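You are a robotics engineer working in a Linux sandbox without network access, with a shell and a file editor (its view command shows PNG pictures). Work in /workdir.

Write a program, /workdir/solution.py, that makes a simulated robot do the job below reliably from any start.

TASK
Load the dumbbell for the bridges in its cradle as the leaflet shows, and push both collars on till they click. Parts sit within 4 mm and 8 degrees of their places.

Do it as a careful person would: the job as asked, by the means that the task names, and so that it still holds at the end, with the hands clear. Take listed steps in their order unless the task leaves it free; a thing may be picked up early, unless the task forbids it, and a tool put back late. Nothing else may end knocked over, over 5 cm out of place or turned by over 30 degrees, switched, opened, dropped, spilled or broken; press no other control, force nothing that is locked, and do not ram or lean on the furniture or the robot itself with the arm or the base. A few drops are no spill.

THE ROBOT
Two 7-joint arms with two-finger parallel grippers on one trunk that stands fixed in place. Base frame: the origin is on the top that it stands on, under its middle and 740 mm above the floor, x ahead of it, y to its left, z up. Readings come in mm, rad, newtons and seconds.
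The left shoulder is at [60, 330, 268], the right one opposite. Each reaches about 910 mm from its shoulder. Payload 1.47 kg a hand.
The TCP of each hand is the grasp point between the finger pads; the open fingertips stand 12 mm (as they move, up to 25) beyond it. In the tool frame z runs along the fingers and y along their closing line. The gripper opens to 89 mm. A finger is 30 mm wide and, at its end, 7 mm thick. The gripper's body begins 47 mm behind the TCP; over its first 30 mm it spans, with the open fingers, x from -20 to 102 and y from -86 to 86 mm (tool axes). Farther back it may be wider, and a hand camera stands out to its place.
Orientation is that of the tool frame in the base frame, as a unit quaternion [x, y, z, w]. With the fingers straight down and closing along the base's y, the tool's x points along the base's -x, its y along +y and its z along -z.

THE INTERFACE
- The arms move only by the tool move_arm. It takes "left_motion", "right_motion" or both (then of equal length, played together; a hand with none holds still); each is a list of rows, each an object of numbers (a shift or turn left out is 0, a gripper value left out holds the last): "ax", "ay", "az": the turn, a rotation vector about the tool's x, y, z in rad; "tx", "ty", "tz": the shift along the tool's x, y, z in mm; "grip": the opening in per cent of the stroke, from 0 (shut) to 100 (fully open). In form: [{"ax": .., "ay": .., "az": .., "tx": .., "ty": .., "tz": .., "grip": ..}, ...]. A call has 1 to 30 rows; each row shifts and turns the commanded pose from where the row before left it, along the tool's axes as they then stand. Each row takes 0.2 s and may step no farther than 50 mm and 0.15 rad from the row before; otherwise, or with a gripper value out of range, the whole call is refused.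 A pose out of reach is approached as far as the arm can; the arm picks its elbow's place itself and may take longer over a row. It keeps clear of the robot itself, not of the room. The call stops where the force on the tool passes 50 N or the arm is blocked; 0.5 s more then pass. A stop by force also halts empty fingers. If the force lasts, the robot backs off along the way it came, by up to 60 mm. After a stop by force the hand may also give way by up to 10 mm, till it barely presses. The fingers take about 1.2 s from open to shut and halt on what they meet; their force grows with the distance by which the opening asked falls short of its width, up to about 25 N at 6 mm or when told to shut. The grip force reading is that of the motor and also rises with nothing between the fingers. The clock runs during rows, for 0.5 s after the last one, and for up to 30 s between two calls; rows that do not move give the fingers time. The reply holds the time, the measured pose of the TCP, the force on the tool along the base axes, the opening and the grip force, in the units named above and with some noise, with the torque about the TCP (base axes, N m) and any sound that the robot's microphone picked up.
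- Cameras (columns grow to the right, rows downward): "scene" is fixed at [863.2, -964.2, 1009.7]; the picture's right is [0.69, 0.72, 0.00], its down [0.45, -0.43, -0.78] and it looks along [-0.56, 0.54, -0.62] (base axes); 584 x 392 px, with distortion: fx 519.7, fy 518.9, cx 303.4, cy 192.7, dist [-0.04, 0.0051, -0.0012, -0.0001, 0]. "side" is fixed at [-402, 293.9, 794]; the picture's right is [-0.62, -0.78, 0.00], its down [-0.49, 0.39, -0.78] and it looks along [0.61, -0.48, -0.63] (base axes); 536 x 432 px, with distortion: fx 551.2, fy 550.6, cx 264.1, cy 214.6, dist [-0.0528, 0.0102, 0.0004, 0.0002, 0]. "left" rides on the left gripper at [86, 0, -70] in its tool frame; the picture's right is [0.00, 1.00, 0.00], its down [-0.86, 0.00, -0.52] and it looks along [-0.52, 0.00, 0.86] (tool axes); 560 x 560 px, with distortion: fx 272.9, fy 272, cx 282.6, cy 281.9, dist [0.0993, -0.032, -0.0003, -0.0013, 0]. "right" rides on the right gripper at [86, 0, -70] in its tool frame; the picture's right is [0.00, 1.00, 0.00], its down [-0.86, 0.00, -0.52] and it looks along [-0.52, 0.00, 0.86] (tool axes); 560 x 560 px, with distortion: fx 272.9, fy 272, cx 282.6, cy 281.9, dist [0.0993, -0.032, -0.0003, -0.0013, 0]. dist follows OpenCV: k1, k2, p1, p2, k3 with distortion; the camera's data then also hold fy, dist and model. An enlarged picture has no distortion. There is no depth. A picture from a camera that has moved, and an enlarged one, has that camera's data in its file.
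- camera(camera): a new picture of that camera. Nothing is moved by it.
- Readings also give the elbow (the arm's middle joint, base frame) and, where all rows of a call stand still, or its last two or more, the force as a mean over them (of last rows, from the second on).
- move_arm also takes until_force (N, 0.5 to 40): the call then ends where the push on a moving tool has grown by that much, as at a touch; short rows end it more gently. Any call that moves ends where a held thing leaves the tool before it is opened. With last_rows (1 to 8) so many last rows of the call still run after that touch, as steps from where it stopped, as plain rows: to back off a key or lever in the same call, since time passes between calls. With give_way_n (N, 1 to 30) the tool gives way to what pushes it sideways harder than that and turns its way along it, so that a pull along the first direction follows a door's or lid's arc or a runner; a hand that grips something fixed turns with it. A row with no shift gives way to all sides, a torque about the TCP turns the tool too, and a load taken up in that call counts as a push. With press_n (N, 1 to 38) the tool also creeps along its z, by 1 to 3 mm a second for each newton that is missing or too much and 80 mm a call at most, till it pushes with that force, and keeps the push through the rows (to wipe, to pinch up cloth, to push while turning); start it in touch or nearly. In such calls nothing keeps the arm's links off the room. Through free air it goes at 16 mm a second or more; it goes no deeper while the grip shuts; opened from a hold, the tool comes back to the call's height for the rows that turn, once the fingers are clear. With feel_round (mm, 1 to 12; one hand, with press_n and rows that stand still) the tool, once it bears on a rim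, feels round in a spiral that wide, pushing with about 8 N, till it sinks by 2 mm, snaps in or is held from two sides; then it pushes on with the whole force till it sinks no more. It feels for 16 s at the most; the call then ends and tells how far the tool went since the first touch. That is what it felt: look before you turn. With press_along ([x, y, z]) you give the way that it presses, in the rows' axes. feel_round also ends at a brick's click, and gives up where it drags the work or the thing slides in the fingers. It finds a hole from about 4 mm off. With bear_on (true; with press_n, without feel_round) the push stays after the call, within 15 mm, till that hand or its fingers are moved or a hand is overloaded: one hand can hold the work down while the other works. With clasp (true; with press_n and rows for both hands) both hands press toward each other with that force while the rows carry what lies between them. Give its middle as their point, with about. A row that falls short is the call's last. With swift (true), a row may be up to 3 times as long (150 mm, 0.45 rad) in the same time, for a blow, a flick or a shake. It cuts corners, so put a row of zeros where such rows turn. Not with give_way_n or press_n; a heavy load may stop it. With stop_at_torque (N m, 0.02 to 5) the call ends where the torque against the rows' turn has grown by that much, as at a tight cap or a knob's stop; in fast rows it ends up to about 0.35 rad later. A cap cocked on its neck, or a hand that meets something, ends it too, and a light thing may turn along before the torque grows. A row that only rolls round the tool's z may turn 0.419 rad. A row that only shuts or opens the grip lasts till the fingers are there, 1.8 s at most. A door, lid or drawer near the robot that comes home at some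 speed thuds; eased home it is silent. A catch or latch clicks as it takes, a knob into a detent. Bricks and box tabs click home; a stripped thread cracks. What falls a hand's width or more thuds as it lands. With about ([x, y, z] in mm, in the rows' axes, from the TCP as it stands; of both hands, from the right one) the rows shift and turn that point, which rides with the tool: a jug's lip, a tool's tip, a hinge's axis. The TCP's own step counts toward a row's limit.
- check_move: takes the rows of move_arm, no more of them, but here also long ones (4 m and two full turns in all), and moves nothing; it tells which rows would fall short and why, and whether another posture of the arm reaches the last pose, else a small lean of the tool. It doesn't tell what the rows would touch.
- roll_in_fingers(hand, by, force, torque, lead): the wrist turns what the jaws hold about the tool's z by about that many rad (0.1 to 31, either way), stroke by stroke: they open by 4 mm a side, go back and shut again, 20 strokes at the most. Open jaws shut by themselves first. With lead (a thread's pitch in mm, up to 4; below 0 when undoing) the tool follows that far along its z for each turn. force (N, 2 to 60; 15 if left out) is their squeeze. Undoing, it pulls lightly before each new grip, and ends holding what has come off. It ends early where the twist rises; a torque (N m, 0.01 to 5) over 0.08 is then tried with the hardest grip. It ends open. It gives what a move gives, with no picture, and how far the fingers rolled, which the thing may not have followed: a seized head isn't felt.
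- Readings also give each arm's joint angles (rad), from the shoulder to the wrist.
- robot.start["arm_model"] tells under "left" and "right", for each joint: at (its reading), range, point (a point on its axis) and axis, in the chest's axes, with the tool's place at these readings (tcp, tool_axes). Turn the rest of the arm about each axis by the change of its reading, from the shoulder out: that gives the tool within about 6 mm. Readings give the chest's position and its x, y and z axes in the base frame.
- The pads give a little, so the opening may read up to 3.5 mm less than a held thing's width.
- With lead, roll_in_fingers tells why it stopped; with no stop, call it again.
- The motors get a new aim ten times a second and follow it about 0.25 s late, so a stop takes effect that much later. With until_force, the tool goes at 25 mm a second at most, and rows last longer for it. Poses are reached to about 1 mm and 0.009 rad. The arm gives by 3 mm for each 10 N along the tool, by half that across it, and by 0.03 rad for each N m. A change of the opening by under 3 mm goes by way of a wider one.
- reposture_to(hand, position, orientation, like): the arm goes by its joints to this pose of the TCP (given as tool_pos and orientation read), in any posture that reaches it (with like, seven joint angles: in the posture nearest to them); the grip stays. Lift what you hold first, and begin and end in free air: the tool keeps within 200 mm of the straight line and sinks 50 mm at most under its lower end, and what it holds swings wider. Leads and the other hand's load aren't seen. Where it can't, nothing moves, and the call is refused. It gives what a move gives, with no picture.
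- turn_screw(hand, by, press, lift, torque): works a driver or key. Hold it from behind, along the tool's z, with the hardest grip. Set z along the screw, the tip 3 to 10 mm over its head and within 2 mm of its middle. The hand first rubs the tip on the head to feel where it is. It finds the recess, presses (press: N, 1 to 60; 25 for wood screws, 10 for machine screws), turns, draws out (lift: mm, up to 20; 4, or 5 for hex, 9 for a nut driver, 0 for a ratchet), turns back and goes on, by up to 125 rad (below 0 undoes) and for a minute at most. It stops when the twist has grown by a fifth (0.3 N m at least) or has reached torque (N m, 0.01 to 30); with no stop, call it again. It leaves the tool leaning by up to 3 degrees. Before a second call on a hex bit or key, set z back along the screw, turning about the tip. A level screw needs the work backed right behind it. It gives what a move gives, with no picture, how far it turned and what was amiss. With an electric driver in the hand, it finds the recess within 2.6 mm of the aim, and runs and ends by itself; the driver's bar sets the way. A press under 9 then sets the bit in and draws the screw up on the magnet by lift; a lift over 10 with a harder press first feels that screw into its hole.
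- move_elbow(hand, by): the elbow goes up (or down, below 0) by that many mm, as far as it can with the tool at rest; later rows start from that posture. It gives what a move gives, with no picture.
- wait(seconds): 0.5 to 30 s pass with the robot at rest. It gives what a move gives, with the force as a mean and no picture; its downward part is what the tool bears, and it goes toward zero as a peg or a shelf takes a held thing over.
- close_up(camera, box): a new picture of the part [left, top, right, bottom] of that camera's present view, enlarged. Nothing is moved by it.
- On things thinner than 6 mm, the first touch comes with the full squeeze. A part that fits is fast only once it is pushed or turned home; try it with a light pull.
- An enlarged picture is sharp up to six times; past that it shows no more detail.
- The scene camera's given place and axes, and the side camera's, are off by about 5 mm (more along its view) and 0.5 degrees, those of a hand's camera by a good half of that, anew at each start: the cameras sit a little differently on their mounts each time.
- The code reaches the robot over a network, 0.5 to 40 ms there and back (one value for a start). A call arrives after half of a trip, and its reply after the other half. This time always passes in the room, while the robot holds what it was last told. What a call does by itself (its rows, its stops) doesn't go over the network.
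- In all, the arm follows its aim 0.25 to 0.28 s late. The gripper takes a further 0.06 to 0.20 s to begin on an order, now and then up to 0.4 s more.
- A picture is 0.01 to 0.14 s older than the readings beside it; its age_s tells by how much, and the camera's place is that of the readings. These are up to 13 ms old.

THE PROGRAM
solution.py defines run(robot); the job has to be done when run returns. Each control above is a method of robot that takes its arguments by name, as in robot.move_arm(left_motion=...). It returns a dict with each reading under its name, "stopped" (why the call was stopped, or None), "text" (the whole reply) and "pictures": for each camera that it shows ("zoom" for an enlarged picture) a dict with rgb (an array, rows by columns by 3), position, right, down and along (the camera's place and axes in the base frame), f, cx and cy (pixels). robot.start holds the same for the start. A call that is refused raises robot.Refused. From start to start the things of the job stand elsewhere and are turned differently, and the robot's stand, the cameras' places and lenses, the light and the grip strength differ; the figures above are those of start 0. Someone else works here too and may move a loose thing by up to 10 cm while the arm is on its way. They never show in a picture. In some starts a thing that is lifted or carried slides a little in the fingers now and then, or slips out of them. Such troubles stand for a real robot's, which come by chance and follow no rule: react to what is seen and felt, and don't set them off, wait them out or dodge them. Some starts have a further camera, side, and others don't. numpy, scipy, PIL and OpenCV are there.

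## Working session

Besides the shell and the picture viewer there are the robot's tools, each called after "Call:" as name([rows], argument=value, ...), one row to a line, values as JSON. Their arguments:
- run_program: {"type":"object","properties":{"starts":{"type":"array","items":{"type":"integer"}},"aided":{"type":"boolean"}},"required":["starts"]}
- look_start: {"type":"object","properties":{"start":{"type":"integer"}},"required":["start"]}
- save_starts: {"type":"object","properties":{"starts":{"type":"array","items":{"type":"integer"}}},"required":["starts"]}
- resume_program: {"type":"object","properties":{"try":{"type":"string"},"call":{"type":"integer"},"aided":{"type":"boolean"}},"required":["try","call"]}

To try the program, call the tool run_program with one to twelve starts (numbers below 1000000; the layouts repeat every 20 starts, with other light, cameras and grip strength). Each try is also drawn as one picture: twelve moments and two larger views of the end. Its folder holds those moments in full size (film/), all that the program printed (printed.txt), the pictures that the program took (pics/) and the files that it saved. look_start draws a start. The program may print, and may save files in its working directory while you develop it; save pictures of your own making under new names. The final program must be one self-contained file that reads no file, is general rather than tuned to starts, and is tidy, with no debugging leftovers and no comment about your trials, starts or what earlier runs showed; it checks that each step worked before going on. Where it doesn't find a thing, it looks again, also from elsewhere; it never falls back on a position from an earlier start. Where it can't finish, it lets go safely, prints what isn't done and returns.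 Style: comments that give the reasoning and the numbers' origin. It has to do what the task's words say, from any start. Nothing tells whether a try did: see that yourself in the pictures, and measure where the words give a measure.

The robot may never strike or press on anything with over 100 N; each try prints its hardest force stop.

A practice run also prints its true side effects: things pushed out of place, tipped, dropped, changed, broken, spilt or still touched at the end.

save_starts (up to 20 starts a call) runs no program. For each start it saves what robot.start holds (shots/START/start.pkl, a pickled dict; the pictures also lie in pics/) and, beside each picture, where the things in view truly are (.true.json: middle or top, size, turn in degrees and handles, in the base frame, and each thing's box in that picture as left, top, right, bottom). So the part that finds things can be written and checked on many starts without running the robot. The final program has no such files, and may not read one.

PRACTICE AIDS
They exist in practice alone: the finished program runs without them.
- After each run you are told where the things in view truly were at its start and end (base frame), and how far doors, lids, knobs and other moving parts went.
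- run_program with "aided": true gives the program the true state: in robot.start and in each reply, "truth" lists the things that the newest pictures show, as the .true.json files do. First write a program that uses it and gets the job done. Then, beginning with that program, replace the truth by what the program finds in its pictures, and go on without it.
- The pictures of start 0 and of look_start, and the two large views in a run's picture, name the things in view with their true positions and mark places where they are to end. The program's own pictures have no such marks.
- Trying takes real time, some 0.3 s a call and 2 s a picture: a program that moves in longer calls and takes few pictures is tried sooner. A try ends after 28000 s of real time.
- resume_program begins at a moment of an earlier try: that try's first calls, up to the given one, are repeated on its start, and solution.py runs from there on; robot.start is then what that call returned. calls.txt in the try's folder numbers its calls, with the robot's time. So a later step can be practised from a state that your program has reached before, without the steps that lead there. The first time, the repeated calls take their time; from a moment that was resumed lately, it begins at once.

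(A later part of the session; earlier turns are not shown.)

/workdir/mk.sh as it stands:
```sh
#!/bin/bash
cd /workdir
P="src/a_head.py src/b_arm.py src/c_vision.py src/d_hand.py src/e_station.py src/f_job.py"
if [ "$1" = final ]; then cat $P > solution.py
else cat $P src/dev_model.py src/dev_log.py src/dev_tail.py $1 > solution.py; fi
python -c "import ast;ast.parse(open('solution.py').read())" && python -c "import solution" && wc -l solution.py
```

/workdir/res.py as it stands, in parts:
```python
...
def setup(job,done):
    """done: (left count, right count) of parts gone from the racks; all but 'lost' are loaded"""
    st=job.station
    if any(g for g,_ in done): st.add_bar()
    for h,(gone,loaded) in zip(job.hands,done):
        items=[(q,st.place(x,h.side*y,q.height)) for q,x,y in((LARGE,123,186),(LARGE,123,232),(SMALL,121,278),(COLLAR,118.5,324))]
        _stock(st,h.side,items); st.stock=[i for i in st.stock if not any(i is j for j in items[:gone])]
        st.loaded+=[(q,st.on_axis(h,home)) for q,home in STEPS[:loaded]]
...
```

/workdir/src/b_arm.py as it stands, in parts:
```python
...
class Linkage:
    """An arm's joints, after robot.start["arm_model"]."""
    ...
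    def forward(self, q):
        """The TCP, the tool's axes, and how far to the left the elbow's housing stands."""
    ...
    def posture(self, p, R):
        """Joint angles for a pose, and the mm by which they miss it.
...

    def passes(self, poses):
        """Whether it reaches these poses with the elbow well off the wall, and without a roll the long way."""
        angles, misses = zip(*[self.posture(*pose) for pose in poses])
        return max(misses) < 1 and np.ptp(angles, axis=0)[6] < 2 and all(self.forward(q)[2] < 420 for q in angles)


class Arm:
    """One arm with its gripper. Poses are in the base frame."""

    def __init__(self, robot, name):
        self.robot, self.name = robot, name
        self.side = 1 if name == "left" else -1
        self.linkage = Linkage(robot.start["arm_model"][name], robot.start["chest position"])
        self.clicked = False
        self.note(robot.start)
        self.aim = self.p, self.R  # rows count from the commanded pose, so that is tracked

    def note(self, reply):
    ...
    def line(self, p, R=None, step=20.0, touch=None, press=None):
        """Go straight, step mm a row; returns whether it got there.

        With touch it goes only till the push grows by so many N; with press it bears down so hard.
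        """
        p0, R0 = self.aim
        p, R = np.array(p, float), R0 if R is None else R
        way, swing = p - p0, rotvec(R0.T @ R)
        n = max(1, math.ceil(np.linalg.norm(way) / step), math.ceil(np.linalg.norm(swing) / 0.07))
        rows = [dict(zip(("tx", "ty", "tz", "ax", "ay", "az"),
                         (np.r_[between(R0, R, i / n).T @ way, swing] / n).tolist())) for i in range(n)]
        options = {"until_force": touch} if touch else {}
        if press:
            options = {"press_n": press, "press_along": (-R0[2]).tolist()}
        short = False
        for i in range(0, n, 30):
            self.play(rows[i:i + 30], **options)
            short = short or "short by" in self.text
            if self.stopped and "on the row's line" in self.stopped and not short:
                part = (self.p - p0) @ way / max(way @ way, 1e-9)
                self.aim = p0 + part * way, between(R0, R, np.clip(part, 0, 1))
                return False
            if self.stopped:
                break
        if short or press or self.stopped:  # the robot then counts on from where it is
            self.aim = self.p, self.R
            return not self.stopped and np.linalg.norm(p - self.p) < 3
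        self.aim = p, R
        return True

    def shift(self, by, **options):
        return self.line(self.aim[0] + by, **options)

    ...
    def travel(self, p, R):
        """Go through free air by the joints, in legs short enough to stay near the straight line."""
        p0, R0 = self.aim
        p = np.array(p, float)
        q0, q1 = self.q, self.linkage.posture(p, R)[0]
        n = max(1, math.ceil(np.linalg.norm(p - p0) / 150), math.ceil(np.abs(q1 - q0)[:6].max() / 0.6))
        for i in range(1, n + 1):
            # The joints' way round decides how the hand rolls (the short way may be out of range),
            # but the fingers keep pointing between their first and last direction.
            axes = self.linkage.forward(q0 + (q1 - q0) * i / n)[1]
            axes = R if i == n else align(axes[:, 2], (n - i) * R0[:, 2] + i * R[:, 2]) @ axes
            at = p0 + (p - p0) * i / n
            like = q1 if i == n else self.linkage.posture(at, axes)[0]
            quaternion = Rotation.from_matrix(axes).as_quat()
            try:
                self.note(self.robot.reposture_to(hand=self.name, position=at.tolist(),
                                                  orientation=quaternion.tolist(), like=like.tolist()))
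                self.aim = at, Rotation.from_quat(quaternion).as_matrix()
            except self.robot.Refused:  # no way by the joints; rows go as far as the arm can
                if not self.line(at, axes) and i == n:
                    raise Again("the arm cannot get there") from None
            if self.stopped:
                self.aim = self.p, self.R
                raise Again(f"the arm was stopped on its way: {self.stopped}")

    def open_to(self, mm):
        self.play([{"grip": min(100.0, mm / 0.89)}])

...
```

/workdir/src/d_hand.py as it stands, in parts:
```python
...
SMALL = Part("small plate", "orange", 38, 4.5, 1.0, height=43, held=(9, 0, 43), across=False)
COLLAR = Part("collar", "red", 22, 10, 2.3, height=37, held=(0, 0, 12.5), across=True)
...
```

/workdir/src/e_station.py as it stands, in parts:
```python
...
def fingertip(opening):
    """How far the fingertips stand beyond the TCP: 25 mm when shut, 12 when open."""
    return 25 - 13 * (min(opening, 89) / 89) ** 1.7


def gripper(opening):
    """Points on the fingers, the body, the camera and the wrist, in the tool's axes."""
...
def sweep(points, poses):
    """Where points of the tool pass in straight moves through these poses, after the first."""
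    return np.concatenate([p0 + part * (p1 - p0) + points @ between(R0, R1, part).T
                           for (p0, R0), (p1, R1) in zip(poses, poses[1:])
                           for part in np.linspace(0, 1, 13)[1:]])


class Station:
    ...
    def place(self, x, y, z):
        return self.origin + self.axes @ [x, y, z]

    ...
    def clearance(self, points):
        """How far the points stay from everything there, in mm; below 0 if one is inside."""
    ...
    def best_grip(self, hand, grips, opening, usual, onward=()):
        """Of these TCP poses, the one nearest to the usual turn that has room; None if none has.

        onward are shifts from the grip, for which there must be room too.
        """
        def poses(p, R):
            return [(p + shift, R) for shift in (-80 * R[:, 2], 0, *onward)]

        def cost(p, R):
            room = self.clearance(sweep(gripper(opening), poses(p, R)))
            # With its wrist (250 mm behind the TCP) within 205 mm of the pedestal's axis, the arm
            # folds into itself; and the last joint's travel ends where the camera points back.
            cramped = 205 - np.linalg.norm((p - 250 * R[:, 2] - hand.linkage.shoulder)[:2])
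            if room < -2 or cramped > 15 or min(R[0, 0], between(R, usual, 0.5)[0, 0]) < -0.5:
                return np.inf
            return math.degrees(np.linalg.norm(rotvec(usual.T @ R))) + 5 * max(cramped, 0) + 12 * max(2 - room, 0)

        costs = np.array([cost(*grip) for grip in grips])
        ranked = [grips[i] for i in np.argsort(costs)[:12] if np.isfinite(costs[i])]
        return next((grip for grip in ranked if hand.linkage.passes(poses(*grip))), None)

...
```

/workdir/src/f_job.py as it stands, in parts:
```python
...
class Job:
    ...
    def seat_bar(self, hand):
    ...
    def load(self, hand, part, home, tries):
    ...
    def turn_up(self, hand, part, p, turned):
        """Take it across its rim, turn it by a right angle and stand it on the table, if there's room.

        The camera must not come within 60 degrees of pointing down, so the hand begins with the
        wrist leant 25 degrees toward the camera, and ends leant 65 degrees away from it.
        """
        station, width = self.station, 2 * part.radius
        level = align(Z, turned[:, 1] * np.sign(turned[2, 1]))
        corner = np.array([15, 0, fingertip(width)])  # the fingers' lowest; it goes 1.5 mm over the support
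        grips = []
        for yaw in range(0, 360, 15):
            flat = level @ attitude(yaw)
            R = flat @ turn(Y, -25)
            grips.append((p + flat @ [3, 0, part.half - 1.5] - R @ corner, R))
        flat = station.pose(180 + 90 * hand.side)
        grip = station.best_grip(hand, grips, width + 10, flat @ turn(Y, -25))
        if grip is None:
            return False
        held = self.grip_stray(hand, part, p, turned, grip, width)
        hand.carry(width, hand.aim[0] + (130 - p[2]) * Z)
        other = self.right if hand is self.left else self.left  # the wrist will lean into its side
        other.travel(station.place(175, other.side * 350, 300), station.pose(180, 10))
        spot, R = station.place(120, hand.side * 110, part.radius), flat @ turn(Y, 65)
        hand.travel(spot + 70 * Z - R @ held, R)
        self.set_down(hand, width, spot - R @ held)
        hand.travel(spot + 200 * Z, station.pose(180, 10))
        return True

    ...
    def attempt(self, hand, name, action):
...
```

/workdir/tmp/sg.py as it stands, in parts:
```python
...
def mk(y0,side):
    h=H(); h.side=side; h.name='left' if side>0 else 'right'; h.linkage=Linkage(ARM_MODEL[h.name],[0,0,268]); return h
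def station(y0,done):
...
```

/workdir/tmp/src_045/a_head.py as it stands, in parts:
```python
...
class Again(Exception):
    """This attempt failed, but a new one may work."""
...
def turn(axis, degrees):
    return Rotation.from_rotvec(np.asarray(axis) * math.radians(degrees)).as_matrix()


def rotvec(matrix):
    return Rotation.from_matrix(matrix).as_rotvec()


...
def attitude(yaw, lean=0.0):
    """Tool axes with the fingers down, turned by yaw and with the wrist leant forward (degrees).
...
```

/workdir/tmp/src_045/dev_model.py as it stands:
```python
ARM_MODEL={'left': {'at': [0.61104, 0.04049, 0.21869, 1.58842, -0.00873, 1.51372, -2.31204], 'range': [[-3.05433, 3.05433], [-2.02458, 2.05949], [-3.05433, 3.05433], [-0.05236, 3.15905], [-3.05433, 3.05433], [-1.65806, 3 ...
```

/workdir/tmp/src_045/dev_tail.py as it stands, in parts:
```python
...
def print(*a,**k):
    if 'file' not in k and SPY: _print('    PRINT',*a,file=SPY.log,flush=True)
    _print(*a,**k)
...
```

```bash
cd /workdir; python - <<'E'
import re
s=open('src/b_arm.py').read()
old=s[s.index("            except self.robot.Refused:  # no way by the joints"):s.index("            if self.stopped:\n                self.aim = self.p, self.R\n                raise Again(f\"the arm was stopped")]
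new='''            except self.robot.Refused:
                # Rows are no way out: to get there, the arm would swing its elbow wherever it likes.
                if i < n:
                    continue
                self.barred.append((p, R))
                raise Again("the arm cannot get there") from None
'''
s=s.replace(old,new)
s=s.replace('''        self.clicked = False
        self.note(robot.start)''','''        self.clicked = False
        self.barred = []  # poses to which the robot has found no way
        self.note(robot.start)''')
open('src/b_arm.py','w').write(s)
E
cat tmp/cov2.py; time python tmp/t1.py
```

```text
exec(open('tmp/sg.py').read().split("if __name__=='__main__':\n  for")[0])
import multiprocessing as mp
class Done(Exception): pass
def case(a):
    y0,side,part,flat,x,y=a; part={'L':LARGE,'S':SMALL,'C':COLLAR}[part]
    k={LARGE:(2,1),SMALL:(3,2),COLLAR:(4,3)}[part]
    st=station(y0,[k,k]); h=mk(y0,side); job=Job.__new__(Job); job.station=st
    def stop(*a,**k): raise Done()
    h.open_to=stop
    p=st.place(x,side*y,part.half if flat else part.radius); R=turn(X,90) if flat else np.eye(3)
    if st.clearance(p+part.shape[0][::4]@R.T+[0,0,1])<-1: return '#'
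    try:
        job.pick(h,part,p,R)
    except Done: return '.'
    import traceback
    try: job.rescue(h,part,p,R)
    except Done as e:
        n=[f.name for f in traceback.extract_tb(e.__traceback__)]
        return 'p' if 'pull_out' in n else 'd' if 'drag' in n else 't'
    except Trouble: return 'X'
if __name__=='__main__':
  xs=range(165,-61,-25); ys=range(10,286,25)
  with mp.Pool(2) as P:
    for y0,side in ((-50,1),(-50,-1)):
        cols=[]
        for part,flat in (('L',1),('S',1),('C',1)):
            r=P.map(case,[(y0,side,part,flat,x,y) for x in xs for y in ys]); cols.append([''.join(r[i*len(ys):(i+1)*len(ys)]) for i in range(len(xs))])
        print(y0,side,'L, S, C flat; columns 10..285')
        for i,x in enumerate(xs): print('%4d'%x,'  '.join(c[i] for c in cols))
   grip [117.  60.  21.] z [-0.21 -0.37 -0.91] x [ 0.45  0.78 -0.42] [ 1.4  -0.14 -0.02  2.96  1.61  0.28  0.86]
small plate [119.   63.5   4.5] ['rescue', 'turn_up', 'grip_stray'] 0.6
   grip [233.  18.  33.] z [-0.21 -0.37 -0.91] x [ 0.45  0.78 -0.42] [0.96 0.04 0.02 2.7  1.11 0.44 0.99]
small plate [235.   21.    4.5] ['rescue', 'drag'] 1.7
   grip [293. 163.  51.] z [ 0.45  0.45 -0.77] x [0.54 0.54 0.64] [ 1.01 -0.04  0.02  2.76 -0.94  0.88  2.6 ]
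small plate [296.  166.3  22.3] ['rescue', 'drag'] 4.2
   grip [ 234. -376.   31.] z [-0.11  0.38 -0.92] x [0.23 0.91 0.35] [-0.57 -0.3   0.05  3.01  0.43  0.79 -2.23]
collar [ 234.2 -362.5   20.8] ['rescue', 'turn_up', 'grip_stray'] 2.6
large [0.76 0.78 0.79 0.79 0.79 0.79]
small [0.67 0.68 0.68 0.68 0.69 0.69]
lock [0.48 0.49 0.51 0.51 0.52 0.52]
115 0 (9, 0) | 115 -28 (9, 0) | 115 47 (9, 0) | 
95 0 (15, 0) | 95 -28 (15, 0) | 95 47 (9, 0) | 
85 0 (15, 5) | 85 -28 (15, 5) | 85 47 (9, 5) | 
80 0 (15, 5) | 80 -28 (15, 5) | 80 47 (15, 5) | 
72 0 (15, 15) | 72 -28 (15, 15) | 72 47 (15, 15) | 
60 0 (15, 25) | 60 -28 (15, 25) | 60 47 (15, 25) | 
45 0 None | 45 -28 None | 45 47 None | 
real	0m19.048s
user	0m18.865s
sys	0m0.110s
```

```bash
cd /workdir; grep -E '^(27[6-9]|28[0-9]|29[0-2]) ' runs/045_start448/log.txt | cut -c1-200; grep -E '^(32[4-9]|33[0-3]) ' runs/039_start400/log.txt | cut -c1-200; grep -n "move_elbow" -r src src_v1 tmp/*.py runs/*/calls.txt | head
```

```text
276 401s move l [247.6, 22.0, 25.1] F [-0.9, 1.6, 1.1] M [0.01, 0.02, -0.03] w 30.0 q [ 0.63  0.09  0.38  2.64 -0.09  0.41 -0.48] W314  
277 402s move l [248.5, 21.1, 25.0] F [-0.4, -0.1, 0.3] M [0.0, -0.01, -0.03] w 30.0 q [ 0.63  0.1   0.38  2.64 -0.1   0.41 -0.47] W314  
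278 406s move l [249.0, 58.3, 25.1] F [-0.5, -3.5, 1.5] M [-0.02, 0.03, 0.03] w 30.3 q [ 0.59  0.01  0.37  2.76 -0.    0.37 -0.61] W334 stopped in row 16 (left hand): UNTIL; the commanded pose now lie
279 406s move l [249.2, 58.6, 25.2] F [-3.5, -12.2, -0.4] M [-0.24, 0.11, 0.19] w 30.7 q [ 0.59  0.    0.37  2.76  0.01  0.36 -0.62] W335  
280 408s move l [248.1, 59.0, 39.9] F [-3.0, -11.2, -1.4] M [-0.27, 0.04, 0.12] w 30.7 q [ 0.6  -0.06  0.37  2.76  0.07  0.42 -0.66] W344  
281 409s move l [249.5, 61.8, 56.0] F [-0.3, -11.2, 1.6] M [-0.27, -0.03, 0.16] w 30.6 q [ 0.61 -0.13  0.36  2.76  0.11  0.48 -0.69] W356  
282 410s move l [250.2, 67.7, 70.9] F [-0.2, -10.2, 2.0] M [-0.21, 0.03, 0.14] w 30.6 q [ 0.62 -0.2   0.34  2.77  0.13  0.55 -0.72] W370  
283 412s move l [250.0, 80.9, 89.3] F [1.0, -6.8, 4.4] M [-0.12, -0.05, 0.05] w 30.6 q [ 0.63 -0.3   0.32  2.79  0.16  0.63 -0.77] W390  
284 414s move l [251.2, 99.2, 104.2] F [-0.1, -6.5, 7.9] M [-0.06, -0.05, 0.1] w 30.7 q [ 0.62 -0.4   0.28  2.81  0.17  0.7  -0.81] W411  
285 416s move l [250.0, 122.1, 109.9] F [-0.8, -0.6, 0.3] M [-0.01, 0.0, -0.02] w 30.1 q [ 0.61 -0.48  0.24  2.85  0.16  0.76 -0.86] W429  
286 417s move l [248.9, 145.9, 112.7] F [0.5, -1.2, -0.9] M [-0.03, -0.02, -0.01] w 30.1 q [ 0.6  -0.57  0.2   2.91  0.15  0.8  -0.91] W447  
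287 419s move l [249.7, 145.7, 137.6] F [0.5, 0.0, 0.2] M [0.02, 0.02, -0.01] w 30.1 q [ 0.6  -0.63  0.18  2.86  0.14  0.9  -0.91] W458  
288 420s move l [249.6, 145.8, 137.4] F [0.0, 0.6, 0.0] M [-0.04, 0.0, -0.02] w 40.0 q [ 0.6  -0.63  0.18  2.86  0.14  0.9  -0.91] W458  
289 422s move l [248.2, 145.0, 227.2] F [-0.7, 0.5, 0.4] M [-0.04, -0.01, 0.01] w 40.0 q [ 0.59 -0.76  0.15  2.67  0.11  1.22 -0.9 ] W479  
290 424s repo l [274.4, 197.5, 243.6] F [-0.1, -0.5, -0.9] M [0.01, 0.01, -0.01] w 40.0 q [-0.18 -0.86  0.53  2.57  0.41  1.46 -0.68] W346  
291 425s repo l [299.9, 249.7, 259.6] F [0.1, -0.2, 0.3] M [0.03, 0.02, 0.02] w 40.0 q [-0.34 -0.73  0.47  2.47  0.31  1.53 -0.05] W335  
292 426s wait l [299.8, 249.5, 259.6] F [-0.4, 0.3, -0.2] M [0.02, 0.0, -0.01] w 40.0 q [-0.34 -0.73  0.47  2.47  0.31  1.53 -0.05] W335  
324 490s move l [249.7, -19.6, 89.6] F [1.7, -5.2, 4.4] M [-0.12, -0.1, -0.1] w 30.4 q [ 1.01 -0.01  0.07  2.5  -0.    0.64 -0.5 ] W326  
325 492s move l [250.1, -2.9, 103.5] F [2.6, -4.7, 4.7] M [-0.06, -0.08, -0.11] w 31.1 q [ 1.   -0.09  0.06  2.54  0.01  0.68 -0.53] W347  
326 493s move l [250.4, 19.8, 113.1] F [1.1, -2.5, 6.9] M [0.03, -0.09, -0.09] w 30.6 q [ 0.98 -0.17  0.04  2.59  0.01  0.71 -0.56] W371  
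327 495s move l [250.6, 43.4, 115.7] F [-0.1, 0.7, 8.9] M [0.11, -0.12, -0.03] w 30.8 q [ 0.96 -0.24  0.02  2.65  0.    0.73 -0.59] W392  
328 497s move l [248.4, 44.3, 137.8] F [0.5, 0.2, 0.4] M [0.01, -0.04, -0.02] w 30.2 q [ 0.96 -0.3   0.02  2.63  0.01  0.81 -0.59] W405  
329 498s move l [248.5, 44.3, 137.9] F [-1.1, -0.1, -0.9] M [-0.02, 0.02, 0.0] w 39.8 q [ 0.96 -0.3   0.02  2.63  0.01  0.81 -0.59] W405  
330 499s move l [249.7, 44.0, 227.6] F [0.6, -0.2, -0.9] M [0.01, -0.01, -0.02] w 39.8 q [ 0.95 -0.43  0.03  2.46  0.02  1.11 -0.6 ] W437  
331 502s repo l [274.8, 96.9, 243.3] F [-0.3, 0.7, -0.5] M [-0.02, 0.02, 0.03] w 39.8 q [-0.13 -0.69  0.73  2.42  0.49  1.38 -0.43] W343  
332 503s repo l [300.0, 149.0, 260.1] F [-0.3, -0.3, -0.6] M [0.0, 0.01, 0.03] w 39.8 q [-0.22 -0.62  0.63  2.36  0.4   1.49  0.22] W346  
333 504s wait l [300.0, 149.0, 260.1] F [-0.3, 0.2, -0.3] M [-0.01, 0.0, -0.03] w 39.8 q [-0.22 -0.62  0.63  2.36  0.4   1.49  0.22] W346  
```

```bash
cd /workdir; cat > tmp/b1.py <<'E'
def body(job,spy):
    h=job.left
    for by in (10,20,30,30):
        r=h.note(spy.move_elbow(hand='left',by=by)); print(by,r['left_elbow'],h.linkage.forward(h.q)[2],h.p,h.force)
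    h.shift(30*Z); print(h.linkage.forward(h.q)[2])
E
python res.py 045_start448 tmp/b1.py; head -c 600 runs/045_start448/calls.txt; sed -n 286,289p runs/045_start448/calls.txt | cut -c1-200
```

```text
1321 solution.py
[124.34374729427809, -0.16536294788244835, 0.0]
1 1.0 s move_arm
2 2.4 s move_arm
3 4.7 s reposture_to
4 6.8 s reposture_to
5 9.7 s reposture_to
6 12.4 s reposture_to
7 13.7 s wait
8 13.8 s close_up
9 16.3 s move_arm
10 18.3 s reposture_to
11 20.0 s reposture_to
12 21.3 s wait
13 21.3 s close_up
14 24.0 s reposture_to
15 25.3 s wait
16 25.3 s close_up
17 27.7 s reposture_to
18 29.0 s wait
19 29.0 s close_up
20 31.7 s reposture_to
21 33.6 s reposture_to
22 34.7 s move_arm
23 36.5 s reposture_to
24 38.3 s reposture_to
25 40.2 s reposture_to
26 41.6 s reposture_to
27 42.9 s wait
28 42.9 s close_up
29 44.8 s reposture_to
30 46.3 s reposture_to
286 417.4 s move_arm
287 418.9 s move_arm
288 420.0 s move_arm
289 421.8 s move_arm
```

Call:
resume_program(try="045_start448", call=287, aided=true)

```text
start 448: the program ran to its end; ended at 424 s after 8 calls; force stops 0; side effects: none; picture: runs/047_start448/film.png
truly, at the start (base frame, mm): dumbbell bar middle [268.0, -14.0, 20.0], turned -176.0 degrees; large weight plate middle [248.0, 186.0, 53.0], turned 180.0 degrees; large weight plate middle [248.0, 232.0, 53.0], turned -180.0 degrees; small weight plate middle [247.0, 278.0, 43.0], turned 180.0 degrees; large weight plate middle [248.0, -186.0, 53.0], turned 180.0 degrees; large weight plate middle [248.0, -232.0, 53.0], turned 180.0 degrees; small weight plate middle [243.0, -278.0, 43.0], turned 0.0 degrees; lock collar middle [243.0, 324.0, 37.0], turned 180.0 degrees; lock collar middle [243.0, -324.0, 37.0], turned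 0.0 degrees; leaflet middle [416.0, 18.0, 133.0], turned -91.0 degrees; leaflet middle [671.0, 0.0, 133.0], turned 90.0 degrees
truly, at the end (base frame, mm): dumbbell bar middle [124.0, 1.0, 62.0], turned 180.0 degrees; large weight plate middle [124.0, 72.0, 60.0], turned 180.0 degrees; large weight plate middle [248.0, 162.0, 47.0], turned -151.0 degrees; small weight plate middle [247.0, 278.0, 43.0], turned 180.0 degrees; large weight plate middle [124.0, -69.0, 60.0], turned 180.0 degrees; large weight plate middle [124.0, -80.0, 60.0], turned 180.0 degrees; small weight plate middle [243.0, -278.0, 43.0], turned 0.0 degrees; lock collar middle [243.0, 324.0, 37.0], turned 180.0 degrees; lock collar middle [243.0, -324.0, 37.0], turned 0.0 degrees; leaflet middle [416.0, 18.0, 133.0], turned -91.0 degrees
10 [-53.8, 394.3, 537.0] 458.32473545920345 [249.7 145.5 137.7] [ 0.6  1.1 -1.6]
20 [-53.8, 394.3, 537.0] 458.32473545920345 [249.7 145.5 137.7] [ 0.7 -0.6 -0.6]
30 [-53.8, 394.3, 537.0] 458.32473545920345 [249.7 145.5 137.7] [-0.2  0.4 -0.1]
30 [-53.8, 394.3, 537.0] 458.32473545920345 [249.7 145.5 137.7] [ 0.2 -0.1 -0.8]
469.21863758271894
calls 5 maxW 469
```

```bash
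cd /workdir; python - <<'E'
s=open('src/b_arm.py').read()
old=s[s.index("    def passes(self, poses):"):s.index("class Arm:")]
new='''    def passes(self, poses):
        """Whether rows can follow these poses: the elbow off the wall, the wrist bent, no roll the long way."""
        angles, misses = zip(*[self.posture(*pose) for pose in poses])
        return (max(misses) < 1 and np.ptp(angles, axis=0)[6] < 2
                and all(self.forward(q)[2] < 420 and q[5] > 0.35 for q in angles))


'''
s=s.replace(old,new)
s=s.replace('''    def open_to(self, mm):''','''    def is_barred(self, p, R):
        return any(np.linalg.norm(p - at) < 100 and np.linalg.norm(rotvec(axes.T @ R)) < 0.35
                   for at, axes in self.barred)

    def open_to(self, mm):''')
open('src/b_arm.py','w').write(s)
s=open('src/e_station.py').read()
s=s.replace("costs = np.array([cost(*grip) for grip in grips])","costs = np.array([np.inf if hand.is_barred(*grip) else cost(*grip) for grip in grips])")
open('src/e_station.py','w').write(s)
s=open('tmp/sg.py').read()
s=s.replace("h.linkage=Linkage(ARM_MODEL[h.name],[0,0,268]); return h","h.linkage=Linkage(ARM_MODEL[h.name],[0,0,268]); h.is_barred=lambda *a:False; return h")
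open('tmp/sg.py','w').write(s)
E
python tmp/t1.py | head -9; time python tmp/cov2.py
```

```text
small plate [119.   63.5   4.5] the small plate is where the fingers have no room
   grip [233.  18.  33.] z [-0.21 -0.37 -0.91] x [ 0.45  0.78 -0.42] [0.96 0.04 0.02 2.7  1.11 0.44 0.99]
small plate [235.   21.    4.5] ['rescue', 'drag'] 1.8
   grip [293. 163.  51.] z [ 0.45  0.45 -0.77] x [0.54 0.54 0.64] [ 1.01 -0.04  0.02  2.76 -0.94  0.88  2.6 ]
small plate [296.  166.3  22.3] ['rescue', 'drag'] 4.0
   grip [ 234. -376.   31.] z [-0.11  0.38 -0.92] x [0.23 0.91 0.35] [-0.57 -0.3   0.05  3.01  0.43  0.79 -2.23]
collar [ 234.2 -362.5   20.8] ['rescue', 'turn_up', 'grip_stray'] 2.6
large [0.76 0.78 0.79 0.79 0.79 0.79]
small [0.67 0.68 0.68 0.68 0.69 0.69]
-50 1 L, S, C flat; columns 10..285
 165 ############  ############  dddddd######
 140 ddddd#######  ttttt#######  tttttt######
 115 ddddd#######  ttttd#######  tttttt######
  90 ###dd#######  ttttt#######  tttttt######
  65 ####d#######  ####t#######  ###ttt######
  40 ####d#######  ####dd######  ###XXttttttt
  15 ####XdXXXXXX  ####XdXXtttt  ###XXttttttt
 -10 ####XXXXXXX#  ####XXXttttt  ###XXXdttttt
 -35 #####XXXXXX#  ####XXXXttt#  ###XXXXttttt
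 -60 ######XXXXX#  #####XXtttt#  ####XXXttttX
-50 -1 L, S, C flat; columns 10..285
 165 ############  ############  dddddd######
 140 ddddd#######  ttttt#######  tttttt######
 115 ddddd#######  ttttd#######  tttttt######
  90 ###dd#######  ttttt#######  tttttt######
  65 ####X#######  ####t#######  ###ttt######
  40 ####X#######  ####XX######  ###XXttttttt
  15 ####XXXX####  ####XXXXt###  ###XXXXttt##
 -10 ####XXX#####  ####XXXt####  ###XXXXtt###
 -35 ####XXX#####  ####XXX#####  ###XXXXX####
 -60 ####XXX#####  ####XXX#####  ###XXXXX####
real	2m24.464s
user	4m17.612s
sys	0m0.169s
```

```bash
cd /workdir; sed -i 's/and q\[5\] > 0.35 for q/and q[5] > 0.2 for q/' src/b_arm.py; cat > tmp/b1.py <<'E'
def body(job,spy):
    setup(job,[(3,2),(2,2)])
    h=job.left; job.missing.append('x'); job.attempt(h,'x',lambda t: job.load(h,SMALL,91.0,1))
E
python res.py 045_start440 tmp/b1.py
```

```text
1324 solution.py
[124.71798979754773, -100.10841832950761, 0.0]
```

Call:
resume_program(try="045_start440", call=302, aided=true)

```text
start 440: the program ran to its end; ended at 474 s after 32 calls; force stops 0; side effects: none; picture: runs/048_start440/film.png
truly, at the start (base frame, mm): dumbbell bar middle [228.0, -86.0, 20.0], turned 168.0 degrees; large weight plate middle [248.0, 86.0, 53.0], turned 180.0 degrees; large weight plate middle [248.0, 132.0, 53.0], turned -180.0 degrees; small weight plate middle [247.0, 178.0, 43.0], turned 180.0 degrees; large weight plate middle [248.0, -286.0, 53.0], turned 180.0 degrees; large weight plate middle [248.0, -332.0, 53.0], turned 180.0 degrees; small weight plate middle [243.0, -378.0, 43.0], turned 0.0 degrees; lock collar middle [243.0, 224.0, 37.0], turned 180.0 degrees; lock collar middle [243.0, -424.0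, 37.0], turned 0.0 degrees; leaflet middle [419.0, -132.0, 133.0], turned -89.0 degrees
truly, at the end (base frame, mm): dumbbell bar middle [125.0, -102.0, 62.0], turned -180.0 degrees; large weight plate middle [125.0, -31.0, 60.0], turned 180.0 degrees; large weight plate middle [125.0, -20.0, 60.0], turned 180.0 degrees; small weight plate middle [120.0, 63.0, 5.0], turned 133.0 degrees; large weight plate middle [125.0, -173.0, 61.0], turned -180.0 degrees; large weight plate middle [125.0, -184.0, 61.0], turned -180.0 degrees; small weight plate middle [243.0, -378.0, 43.0], turned 0.0 degrees; lock collar middle [243.0, 224.0, 37.0], turned -180.0 degrees; lock collar middle [243.0, -424.0, 37.0], turned 0.0 degrees; leaflet middle [419.0, -132.0, 133.0], turned -89.0 degrees
x: the arm cannot get there
Not done: Trouble('the small plate is where the fingers have no room')
calls 29 maxW 362
```

```bash
cd /workdir; sed -n 12,24p runs/048_start440/log.txt | cut -c1-220; cat > tmp/t3.py <<'E'
exec(open('tmp/sg.py').read().split("if __name__=='__main__':\n  for")[0])
st=station(-100,[(3,2),(2,2)]); h=mk(-100,1); part=SMALL; p=np.array([119,63.5,4.5])
x,end=st.rack_ends[1]; gap=46
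way=[(x - 50 - gap, end), (x - 50 - 0.7 * gap, end - 0.7 * gap), (x - 50, end - gap),(x,end-90)]
way=[st.place(a,o,p[2]) for a,o in way]; opening=11
for lean in (40,-25,-18):
  for yaw in range(0,360,15):
    R=attitude(yaw)@turn(Y,lean); g=p-R@[-15*np.sign(lean),0,fingertip(opening)]
    poses=[(g+s,R) for s in (-80*R[:,2],0,*[q-p for q in way])]
    room=st.clearance(sweep(gripper(opening),poses))
    cr=205-np.linalg.norm((g-250*R[:,2]-h.linkage.shoulder)[:2])
    if room>-6 and R[0,0]>-0.6:
        qs=[h.linkage.posture(*q) for q in poses]
        print(lean,yaw,round(room,1),round(cr),R[0,0].round(2),[(q[5].round(2),round(m,1),round(h.linkage.forward(q)[2])) for q,m in qs[:3]])
E
python tmp/t3.py
```

```text
12 close_up {'camera': 'left', 'box': [135, 163, 317, 345]}
    FIT locate v3 [119.01  63.42   3.95] moved [ 0.56 -1.06  1.95] axis [-0.02 -0.    1.  ] share 0.92 [('small', [120.0, 63.0, 5.0], 133.0, 180)]
13 455s move l [233.8, 105.4, 199.9] F [0.2, -0.3, 0.3] M [0.0, -0.02, 0.02] w 86.0 q [-0.08 -0.74  0.76  2.56  0.58  1.39  1.9 ] W344  
14 456s repo l [182.8, 96.3, 145.1] F [0.6, 0.0, 0.4] M [-0.04, 0.03, -0.02] w 86.0 q [ 0.01 -0.97  0.83  2.82  0.94  1.34  1.48] W350  
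15 reposture_to REFUSED it found no way there; nothing moved
    PRINT x: the arm cannot get there
16 457s move l [182.5, 96.5, 144.8] F [0.4, -0.8, -0.1] M [-0.02, -0.03, 0.0] w 86.0 q [ 0.01 -0.97  0.82  2.82  0.94  1.34  1.48] W350  
17 459s move l [199.6, 113.5, 232.4] F [0.0, 0.3, 0.2] M [-0.01, -0.02, 0.0] w 86.0 q [-0.04 -0.99  0.59  2.64  0.72  1.56  1.5 ] W362  
18 461s repo l [299.3, 150.2, 260.1] F [-0.2, 0.3, -0.1] M [0.04, 0.0, 0.0] w 86.0 q [-0.21 -0.62  0.62  2.37  0.4   1.49  0.21] W347  
19 463s wait l [299.1, 150.2, 259.9] F [-0.7, -0.1, 0.9] M [0.0, 0.03, -0.01] w 86.0 q [-0.21 -0.62  0.62  2.37  0.4   1.49  0.22] W347  
20 close_up {'camera': 'left', 'box': [0, 0, 560, 560]}
21 465s repo l [234.2, 35.1, 200.3] F [0.6, -0.6, 0.1] M [0.01, 0.01, -0.02] w 86.0 q [ 0.11 -0.45  0.76  2.41  0.46  1.23 -0.96] W359  
22 466s wait l [234.5, 35.0, 199.9] F [-0.6, 0.4, 0.4] M [0.0, 0.02, 0.0] w 86.0 q [ 0.11 -0.45  0.76  2.41  0.46  1.23 -0.96] W359  
40 45 4.5 -26 -0.54 [(np.float64(1.27), np.float64(0.0), 349), (np.float64(0.72), np.float64(0.0), 363), (np.float64(0.75), np.float64(0.0), 362)]
40 60 4.5 17 -0.38 [(np.float64(1.43), np.float64(0.0), 339), (np.float64(0.63), np.float64(0.0), 372), (np.float64(0.67), np.float64(0.0), 370)]
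40 75 4.5 57 -0.2 [(np.float64(1.86), np.float64(28.9), 253), (np.float64(0.47), np.float64(0.0), 380), (np.float64(0.55), np.float64(0.0), 376)]
-25 225 -5.8 -29 0.64 [(np.float64(1.37), np.float64(0.0), 346), (np.float64(0.44), np.float64(0.0), 361), (np.float64(0.49), np.float64(0.0), 362)]
-25 240 1.0 -4 0.45 [(np.float64(1.59), np.float64(0.0), 340), (np.float64(0.3), np.float64(0.0), 359), (np.float64(0.37), np.float64(0.0), 362)]
-25 255 -1.4 17 0.23 [(np.float64(1.82), np.float64(0.1), 365), (np.float64(0.21), np.float64(0.0), 343), (np.float64(0.23), np.float64(0.0), 352)]
-18 225 -2.7 -37 0.67 [(np.float64(1.41), np.float64(0.0), 347), (np.float64(0.35), np.float64(0.0), 355), (np.float64(0.39), np.float64(0.0), 358)]
-18 240 -0.0 -21 0.48 [(np.float64(1.62), np.float64(0.0), 340), (np.float64(0.24), np.float64(0.0), 350), (np.float64(0.28), np.float64(0.0), 355)]
```

```bash
cd /workdir; sed -i 's/and q\[5\] > 0.2 for q/and q[5] > 0.35 for q/' src/b_arm.py; python - <<'E'
s=open('/workdir/src/f_job.py').read()
s=s.replace('''        for yaw in range(0, 360, 15):
            for lean in (40, -25):''','''        for yaw in range(0, 360, 10):
            for lean in (40, -25):''')
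open('/workdir/src/f_job.py','w').write(s)
E
python tmp/t1.py | head -8;  python res.py 045_start440 tmp/b1.py
```

```text
   grip [117.  61.  33.] z [-0.27 -0.32 -0.91] x [ 0.58  0.69 -0.42] [ 1.17 -0.22  0.13  2.98  1.29  0.4   0.95]
small plate [119.   63.5   4.5] ['rescue', 'drag'] 3.0
   grip [233.  18.  33.] z [-0.21 -0.37 -0.91] x [ 0.45  0.78 -0.42] [0.96 0.04 0.02 2.7  1.11 0.44 0.99]
small plate [235.   21.    4.5] ['rescue', 'drag'] 1.5
   grip [293. 164.  51.] z [ 0.49  0.41 -0.77] x [0.59 0.49 0.64] [ 0.97 -0.07  0.06  2.8  -1.    0.85  2.58]
small plate [296.  166.3  22.3] ['rescue', 'drag'] 3.1
   grip [ 234. -376.   31.] z [-0.11  0.38 -0.92] x [0.23 0.91 0.35] [-0.57 -0.3   0.05  3.01  0.43  0.79 -2.23]
collar [ 234.2 -362.5   20.8] ['rescue', 'turn_up', 'grip_stray'] 2.2
1324 solution.py
[124.71798979754773, -100.10841832950761, 0.0]
```

Call:
resume_program(try="045_start440", call=302, aided=true)

```text
start 440: the program ran to its end; ended at 663 s after 140 calls; force stops 0; side effects: none; picture: runs/049_start440/film.png
truly, at the start (base frame, mm): dumbbell bar middle [228.0, -86.0, 20.0], turned 168.0 degrees; large weight plate middle [248.0, 86.0, 53.0], turned 180.0 degrees; large weight plate middle [248.0, 132.0, 53.0], turned -180.0 degrees; small weight plate middle [247.0, 178.0, 43.0], turned 180.0 degrees; large weight plate middle [248.0, -286.0, 53.0], turned 180.0 degrees; large weight plate middle [248.0, -332.0, 53.0], turned 180.0 degrees; small weight plate middle [243.0, -378.0, 43.0], turned 0.0 degrees; lock collar middle [243.0, 224.0, 37.0], turned 180.0 degrees; lock collar middle [243.0, -424.0, 37.0], turned 0.0 degrees; leaflet middle [419.0, -132.0, 133.0], turned -89.0 degrees
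truly, at the end (base frame, mm): dumbbell bar middle [125.0, -102.0, 62.0], turned -180.0 degrees; large weight plate middle [125.0, -31.0, 60.0], turned 180.0 degrees; large weight plate middle [125.0, -20.0, 60.0], turned 180.0 degrees; small weight plate middle [124.0, -10.0, 60.0], turned 180.0 degrees; large weight plate middle [125.0, -173.0, 61.0], turned -180.0 degrees; large weight plate middle [125.0, -184.0, 61.0], turned -180.0 degrees; small weight plate middle [243.0, -378.0, 43.0], turned 0.0 degrees; lock collar middle [243.0, 224.0, 37.0], turned -180.0 degrees; lock collar middle [243.0, -424.0, 37.0], turned 0.0 degrees; leaflet middle [419.0, -132.0, 133.0], turned -89.0 degrees
x: the arm cannot get there
x: the small plate first had to be moved to where it can be gripped
x: the small plate first had to be moved to where it can be gripped
calls 137 maxW 391
```

```bash
cd /workdir; for r in 445 448 451; do echo == $r; awk '/^[0-9]+ /{n=$1} /DROP|PRINT|FIT locate/{print n,$0}' runs/045_start$r/log.txt | cut -c1-200 | tail -14; done; cat > tmp/b1.py <<'E'
def body(job,spy):
    setup(job,[(0,0),(0,0)])
    job.attempt(job.left,'the bar',lambda t: job.seat_bar(job.left))
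E
python res.py 045_start445 tmp/b1.py; grep -E '^6[0-6] ' runs/045_start445/log.txt | cut -c1-150
```

```text
== 445
62 DROP left 30 at [221. -80. 110.] [('dumbbell', 204, -78, 20, 7, 90)]
62     PRINT the bar: it slipped out of the fingers
75     PRINT the bar: the fingers met something on their way in
89     PRINT the bar: the fingers met something on their way in
104     PRINT the bar: the fingers met something on their way in
120     PRINT the bar: the fingers met something on their way in
134     PRINT the bar: the fingers met something on their way in
149     PRINT the bar: the fingers met something on their way in
164     PRINT the bar: the fingers met something on their way in
166     PRINT Stopped: 8 attempts at the bar failed. Not in place: the bar, the left large plate at 70 mm, the right large plate at 70 mm, the left large plate at 81 mm, the right large plate at 81 mm
170     PRINT calls 170 maxW 372
== 448
174     PRINT the right large plate at 81 mm: it slipped out of the fingers
189     FIT locate v28 [ 254.05 -146.32   47.64] moved [ 0.53 -0.46  0.64] axis [0.02 1.   0.  ] share 0.87 [('large', [254.0, -146.0, 48.0], 179.0, 90)]
242 DROP left 11.0 at [243. 191. 133.] [('large', 250, 191, 72, 177, 91)]
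243     PRINT the left large plate at 81 mm: it slipped out of the fingers
258     FIT locate v38 [246.03  73.78   5.85] moved [-1.38 -1.31 -2.15] axis [-0.03 -0.01  1.  ] share 0.89 [('large', [247.0, 74.0, 6.0], 104.0, 180)]
287     PRINT the left large plate at 81 mm: the large plate first had to be moved to where it can be gripped
303     FIT locate v42 [248.31 161.89  46.42] moved [-0.87 -1.06  2.42] axis [ 0.    0.99 -0.11] share 0.83 [('large', [248.0, 162.0, 47.0], -151.0, 84)]
357 DROP left 9.0 at [239. 147. 121.] [('small', 295, 147, 38, -180, 90)]
357     PRINT the left small plate at 91 mm: it slipped out of the fingers
372     FIT locate v52 [295.08 146.67  36.95] moved [ 0.82  0.1  -1.05] axis [ 0.  1. -0.] share 0.96 [('small', [295.0, 147.0, 38.0], -180.0, 90)]
380     PRINT the left small plate at 91 mm: it slipped out of the fingers
394     FIT locate v57 [296.08 166.3   22.29] moved [-1.81  1.15 -0.71] axis [ 0.43 -0.36  0.83] share 0.99 [('small', [296.0, 166.0, 23.0], -161.0, 33)]
394     PRINT Stopped: the small plate stands where the fingers have no room. Not in place: the left small plate at 91 mm, the right small plate at 91 mm, the left collar at 106 mm, the right collar a
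398     PRINT calls 398 maxW 480
== 451
249     FIT locate v39 [ 262.1  -108.51    5.78] moved [0.64 0.99 0.78] axis [-0.01  0.01  1.  ] share 0.83 [('large', [262.0, -108.0, 6.0], -137.0, 0)]
274     PRINT the right large plate at 81 mm: the large plate first had to be moved to where it can be gripped
288     FIT locate v43 [ 253.39 -158.49   47.45] moved [-0.39 -1.22  0.45] axis [-0.01  1.   -0.01] share 0.77 [('large', [253.0, -158.0, 48.0], 180.0, 90)]
380 DROP left 9.0 at [245. 237. 123.] [('small', 239, 236, 42, -34, 82)]
380     PRINT the left small plate at 91 mm: it slipped out of the fingers
394     FIT locate v57 [239.33 235.39  42.19] moved [ 1.22 -3.74  1.19] axis [-0.    0.99 -0.17] share 0.65 [('small', [239.0, 236.0, 42.0], -34.0, 82)]
444 DROP right 9.0 at [ 244. -278.   95.] []
447     PRINT the right small plate at 91 mm: it slid down to the fingertips
463     FIT locate v67 [ 246.56 -279.21   41.95] moved [ 1.54 -1.11 -2.05] axis [-0.    1.   -0.01] share 0.67 [('small', [247.0, -279.0, 43.0], 180.0, 90)]
522 DROP right 44 at [ 244. -310.   77.] [('lock', 234, -362, 21, 116, 133)]
522     PRINT the right collar at 106 mm: it slipped out of the fingers
537     FIT locate v77 [ 234.21 -362.51   20.84] moved [ 0.46 -0.36  0.84] axis [ 0.01 -0.73  0.68] share 1.00 [('lock', [234.0, -362.0, 21.0], 116.0, 133)]
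537     PRINT Stopped: the collar stands where the fingers have no room. Not in place: the left collar at 106 mm, the right collar at 106 mm.
541     PRINT calls 541 maxW 389
1324 solution.py
[124.27589869484542, -50.00684443474618, 0.0]
60 84s move l [220.7, -79.5, 110.4] F [0.8, -0.2, 0.3] M [0.01, -0.01, 0.01] w 33.9 q [ 0.99  0.08  0.21  2.32 -0.03  0.75 -0.22] W293  
61 86s wait l [220.7, -79.5, 110.5] F [0.5, 0.1, -0.3] M [-0.02, 0.0, 0.04] w 33.9 q [ 0.99  0.08  0.21  2.32 -0.03  0.75 -0.22] W293  
62 87s move l [220.7, -79.5, 110.5] F [-0.8, 0.0, -1.1] M [-0.01, 0.01, 0.02] w 0.2 q [ 0.99  0.08  0.21  2.32 -0.03  0.75 -0.22] W293  
63 88s move l [220.7, -79.5, 110.4] F [-0.5, 0.4, 0.0] M [-0.03, -0.04, 0.0] w 10.1 q [ 0.99  0.08  0.21  2.32 -0.03  0.75 -0.22] W293  
64 90s move l [221.7, -80.4, 200.0] F [0.6, 0.7, 0.6] M [0.0, 0.01, -0.02] w 10.1 q [ 0.98 -0.06  0.22  2.19  0.01  1.01 -0.26] W328  
65 92s move l [221.7, -80.4, 200.0] F [0.4, 0.0, 0.5] M [-0.01, 0.02, 0.02] w 52.3 q [ 0.98 -0.06  0.22  2.19  0.01  1.01 -0.26] W328  
66 94s repo l [239.2, -49.5, 330.8] F [0.1, 0.1, 0.3] M [0.0, 0.0, 0.0] w 52.3 q [ 0.92 -0.21  0.18  1.96  0.04  1.38  1.1 ] W370  
```

Call:
resume_program(try="045_start445", call=64, aided=true)

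```text
start 445: the program ran to its end; ended at 170 s after 52 calls; force stops 0; side effects: none; picture: runs/050_start445/film.png
truly, at the start (base frame, mm): dumbbell bar middle [221.0, -78.0, 20.0], turned -173.0 degrees; large weight plate middle [248.0, 136.0, 53.0], turned 180.0 degrees; large weight plate middle [248.0, 182.0, 53.0], turned 180.0 degrees; small weight plate middle [247.0, 228.0, 43.0], turned 180.0 degrees; large weight plate middle [247.0, -236.0, 53.0], turned 180.0 degrees; large weight plate middle [247.0, -282.0, 53.0], turned 180.0 degrees; small weight plate middle [243.0, -328.0, 43.0], turned 0.0 degrees; lock collar middle [243.0, 274.0, 37.0], turned 180.0 degrees; lock collar middle [243.0, -374.0, 37.0], turned 0.0 degrees; leaflet middle [416.0, -50.0, 133.0], turned -90.0 degrees; leaflet middle [671.0, -50.0, 133.0], turned 90.0 degrees
truly, at the end (base frame, mm): dumbbell bar middle [125.0, -49.0, 62.0], turned 0.0 degrees; large weight plate middle [248.0, 136.0, 53.0], turned 180.0 degrees; large weight plate middle [248.0, 182.0, 53.0], turned 180.0 degrees; small weight plate middle [247.0, 228.0, 43.0], turned 180.0 degrees; large weight plate middle [247.0, -236.0, 53.0], turned 180.0 degrees; large weight plate middle [247.0, -282.0, 53.0], turned 180.0 degrees; small weight plate middle [243.0, -328.0, 43.0], turned 0.0 degrees; lock collar middle [243.0, 274.0, 37.0], turned 180.0 degrees; lock collar middle [243.0, -374.0, 37.0], turned 0.0 degrees; leaflet middle [416.0, -50.0, 133.0], turned -90.0 degrees
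the bar: it slipped out of the fingers
calls 49 maxW 374
```

```bash
cd /workdir; cat > tmp/b1.py <<'E'
def body(job,spy):
    setup(job,[(3,2),(2,2)])
    h=job.left; job.missing.append('x'); job.attempt(h,'x',lambda t: job.load(h,SMALL,91.0,1))
E
python res.py 045_start448 tmp/b1.py
```

```text
1324 solution.py
[124.34374729427809, -0.16536294788244835, 0.0]
```

Call:
resume_program(try="045_start448", call=382, aided=true)

```text
start 448: the program ran to its end; ended at 709 s after 95 calls; force stops 0; side effects: none; picture: runs/051_start448/film.png
truly, at the start (base frame, mm): dumbbell bar middle [268.0, -14.0, 20.0], turned -176.0 degrees; large weight plate middle [248.0, 186.0, 53.0], turned 180.0 degrees; large weight plate middle [248.0, 232.0, 53.0], turned -180.0 degrees; small weight plate middle [247.0, 278.0, 43.0], turned 180.0 degrees; large weight plate middle [248.0, -186.0, 53.0], turned 180.0 degrees; large weight plate middle [248.0, -232.0, 53.0], turned 180.0 degrees; small weight plate middle [243.0, -278.0, 43.0], turned 0.0 degrees; lock collar middle [243.0, 324.0, 37.0], turned 180.0 degrees; lock collar middle [243.0, -324.0, 37.0], turned 0.0 degrees; leaflet middle [416.0, 18.0, 133.0], turned -91.0 degrees; leaflet middle [671.0, 0.0, 133.0], turned 90.0 degrees
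truly, at the end (base frame, mm): dumbbell bar middle [124.0, -2.0, 62.0], turned 180.0 degrees; large weight plate middle [125.0, 69.0, 60.0], turned 180.0 degrees; large weight plate middle [125.0, 80.0, 61.0], turned 180.0 degrees; small weight plate middle [125.0, 90.0, 60.0], turned 180.0 degrees; large weight plate middle [124.0, -72.0, 60.0], turned 180.0 degrees; large weight plate middle [124.0, -83.0, 60.0], turned 180.0 degrees; small weight plate middle [243.0, -278.0, 43.0], turned 0.0 degrees; lock collar middle [243.0, 324.0, 37.0], turned -180.0 degrees; lock collar middle [243.0, -324.0, 37.0], turned 0.0 degrees; leaflet middle [416.0, 18.0, 133.0], turned -91.0 degrees
x: the small plate first had to be moved to where it can be gripped
calls 92 maxW 404
```

```bash
cd /workdir; cat > tmp/b1.py <<'E'
def body(job,spy):
    setup(job,[(3,3),(4,3)])
    h=job.right; job.missing.append('x'); job.attempt(h,'x',lambda t: job.load(h,COLLAR,106.5,1))
E
python res.py 045_start451 tmp/b1.py
```

```text
1324 solution.py
[124.76454308336076, -0.12468401641998779, 0.0]
```

Call:
resume_program(try="045_start451", call=524, aided=true)

```text
start 451: the program ran to its end; ended at 915 s after 90 calls; force stops 0; side effects: none; picture: runs/052_start451/film.png
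truly, at the start (base frame, mm): dumbbell bar middle [234.0, 34.0, 20.0], turned -164.0 degrees; large weight plate middle [248.0, 186.0, 53.0], turned 180.0 degrees; large weight plate middle [248.0, 232.0, 53.0], turned -180.0 degrees; small weight plate middle [247.0, 278.0, 43.0], turned 180.0 degrees; large weight plate middle [248.0, -186.0, 53.0], turned 180.0 degrees; large weight plate middle [248.0, -232.0, 53.0], turned 180.0 degrees; small weight plate middle [243.0, -278.0, 43.0], turned 0.0 degrees; lock collar middle [243.0, 324.0, 37.0], turned 180.0 degrees; lock collar middle [243.0, -324.0, 37.0], turned 0.0 degrees; leaflet middle [416.0, 0.0, 133.0], turned -90.0 degrees; leaflet middle [671.0, 0.0, 133.0], turned 90.0 degrees
truly, at the end (base frame, mm): dumbbell bar middle [125.0, 2.0, 62.0], turned 180.0 degrees; large weight plate middle [125.0, 72.0, 60.0], turned 180.0 degrees; large weight plate middle [125.0, 83.0, 60.0], turned 180.0 degrees; small weight plate middle [125.0, 93.0, 60.0], turned 0.0 degrees; large weight plate middle [125.0, -69.0, 61.0], turned 0.0 degrees; large weight plate middle [125.0, -80.0, 60.0], turned 180.0 degrees; small weight plate middle [124.0, -90.0, 60.0], turned 180.0 degrees; lock collar middle [243.0, 324.0, 37.0], turned -180.0 degrees; lock collar middle [125.0, -106.0, 62.0], turned 0.0 degrees; leaflet middle [416.0, 0.0, 133.0], turned -90.0 degrees
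x: the collar first had to be moved to where it can be gripped
calls 87 maxW 335
```

```bash
cd /workdir; cp -r src tmp/src_052; ls runs | head -12; ls runs/00[1-3]*/pics | head -40; ls pics | head -30
```

```text
002_start1
003_start1
004_start1
005_start3
006_start1
007_start1
008_start1
009_start0
009_start3
010_start2
010_start4
010_start5
runs/002_start1/pics:
000_left.json
000_left.png
000_right.json
000_right.png
000_scene.json
000_scene.png
000_side.json
000_side.png

runs/003_start1/pics:
000_left.json
000_left.png
000_right.json
000_right.png
000_scene.json
000_scene.png
000_side.json
000_side.png
001_zoom.json
001_zoom.png
002_zoom.json
002_zoom.png
004_left.json
004_left.png
006_left.json
006_left.png
008_left.json
008_left.png
011_left.json
011_left.png
013_left.json
013_left.png
017_right.json
017_right.png
018_scene.json
018_scene.png
019_side.json
019_side.png
```

```bash
cd /workdir; ls pics shots | head -40; python - <<'E'
import cv2,numpy as np,glob
fs=['runs/003_start1/pics/001_zoom.png','runs/003_start1/pics/002_zoom.png','runs/003_start1/pics/004_left.png','runs/003_start1/pics/006_left.png']
ims=[cv2.resize(cv2.imread(f),(700,600)) for f in fs]
cv2.imwrite('tmp/a.png',np.vstack([np.hstack(ims[:2]),np.hstack(ims[2:])]))
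E
```

```text
pics:

shots:
0
1
10
11
12
13
14
15
16
17
18
19
2
3
4
5
6
7
8
9
```

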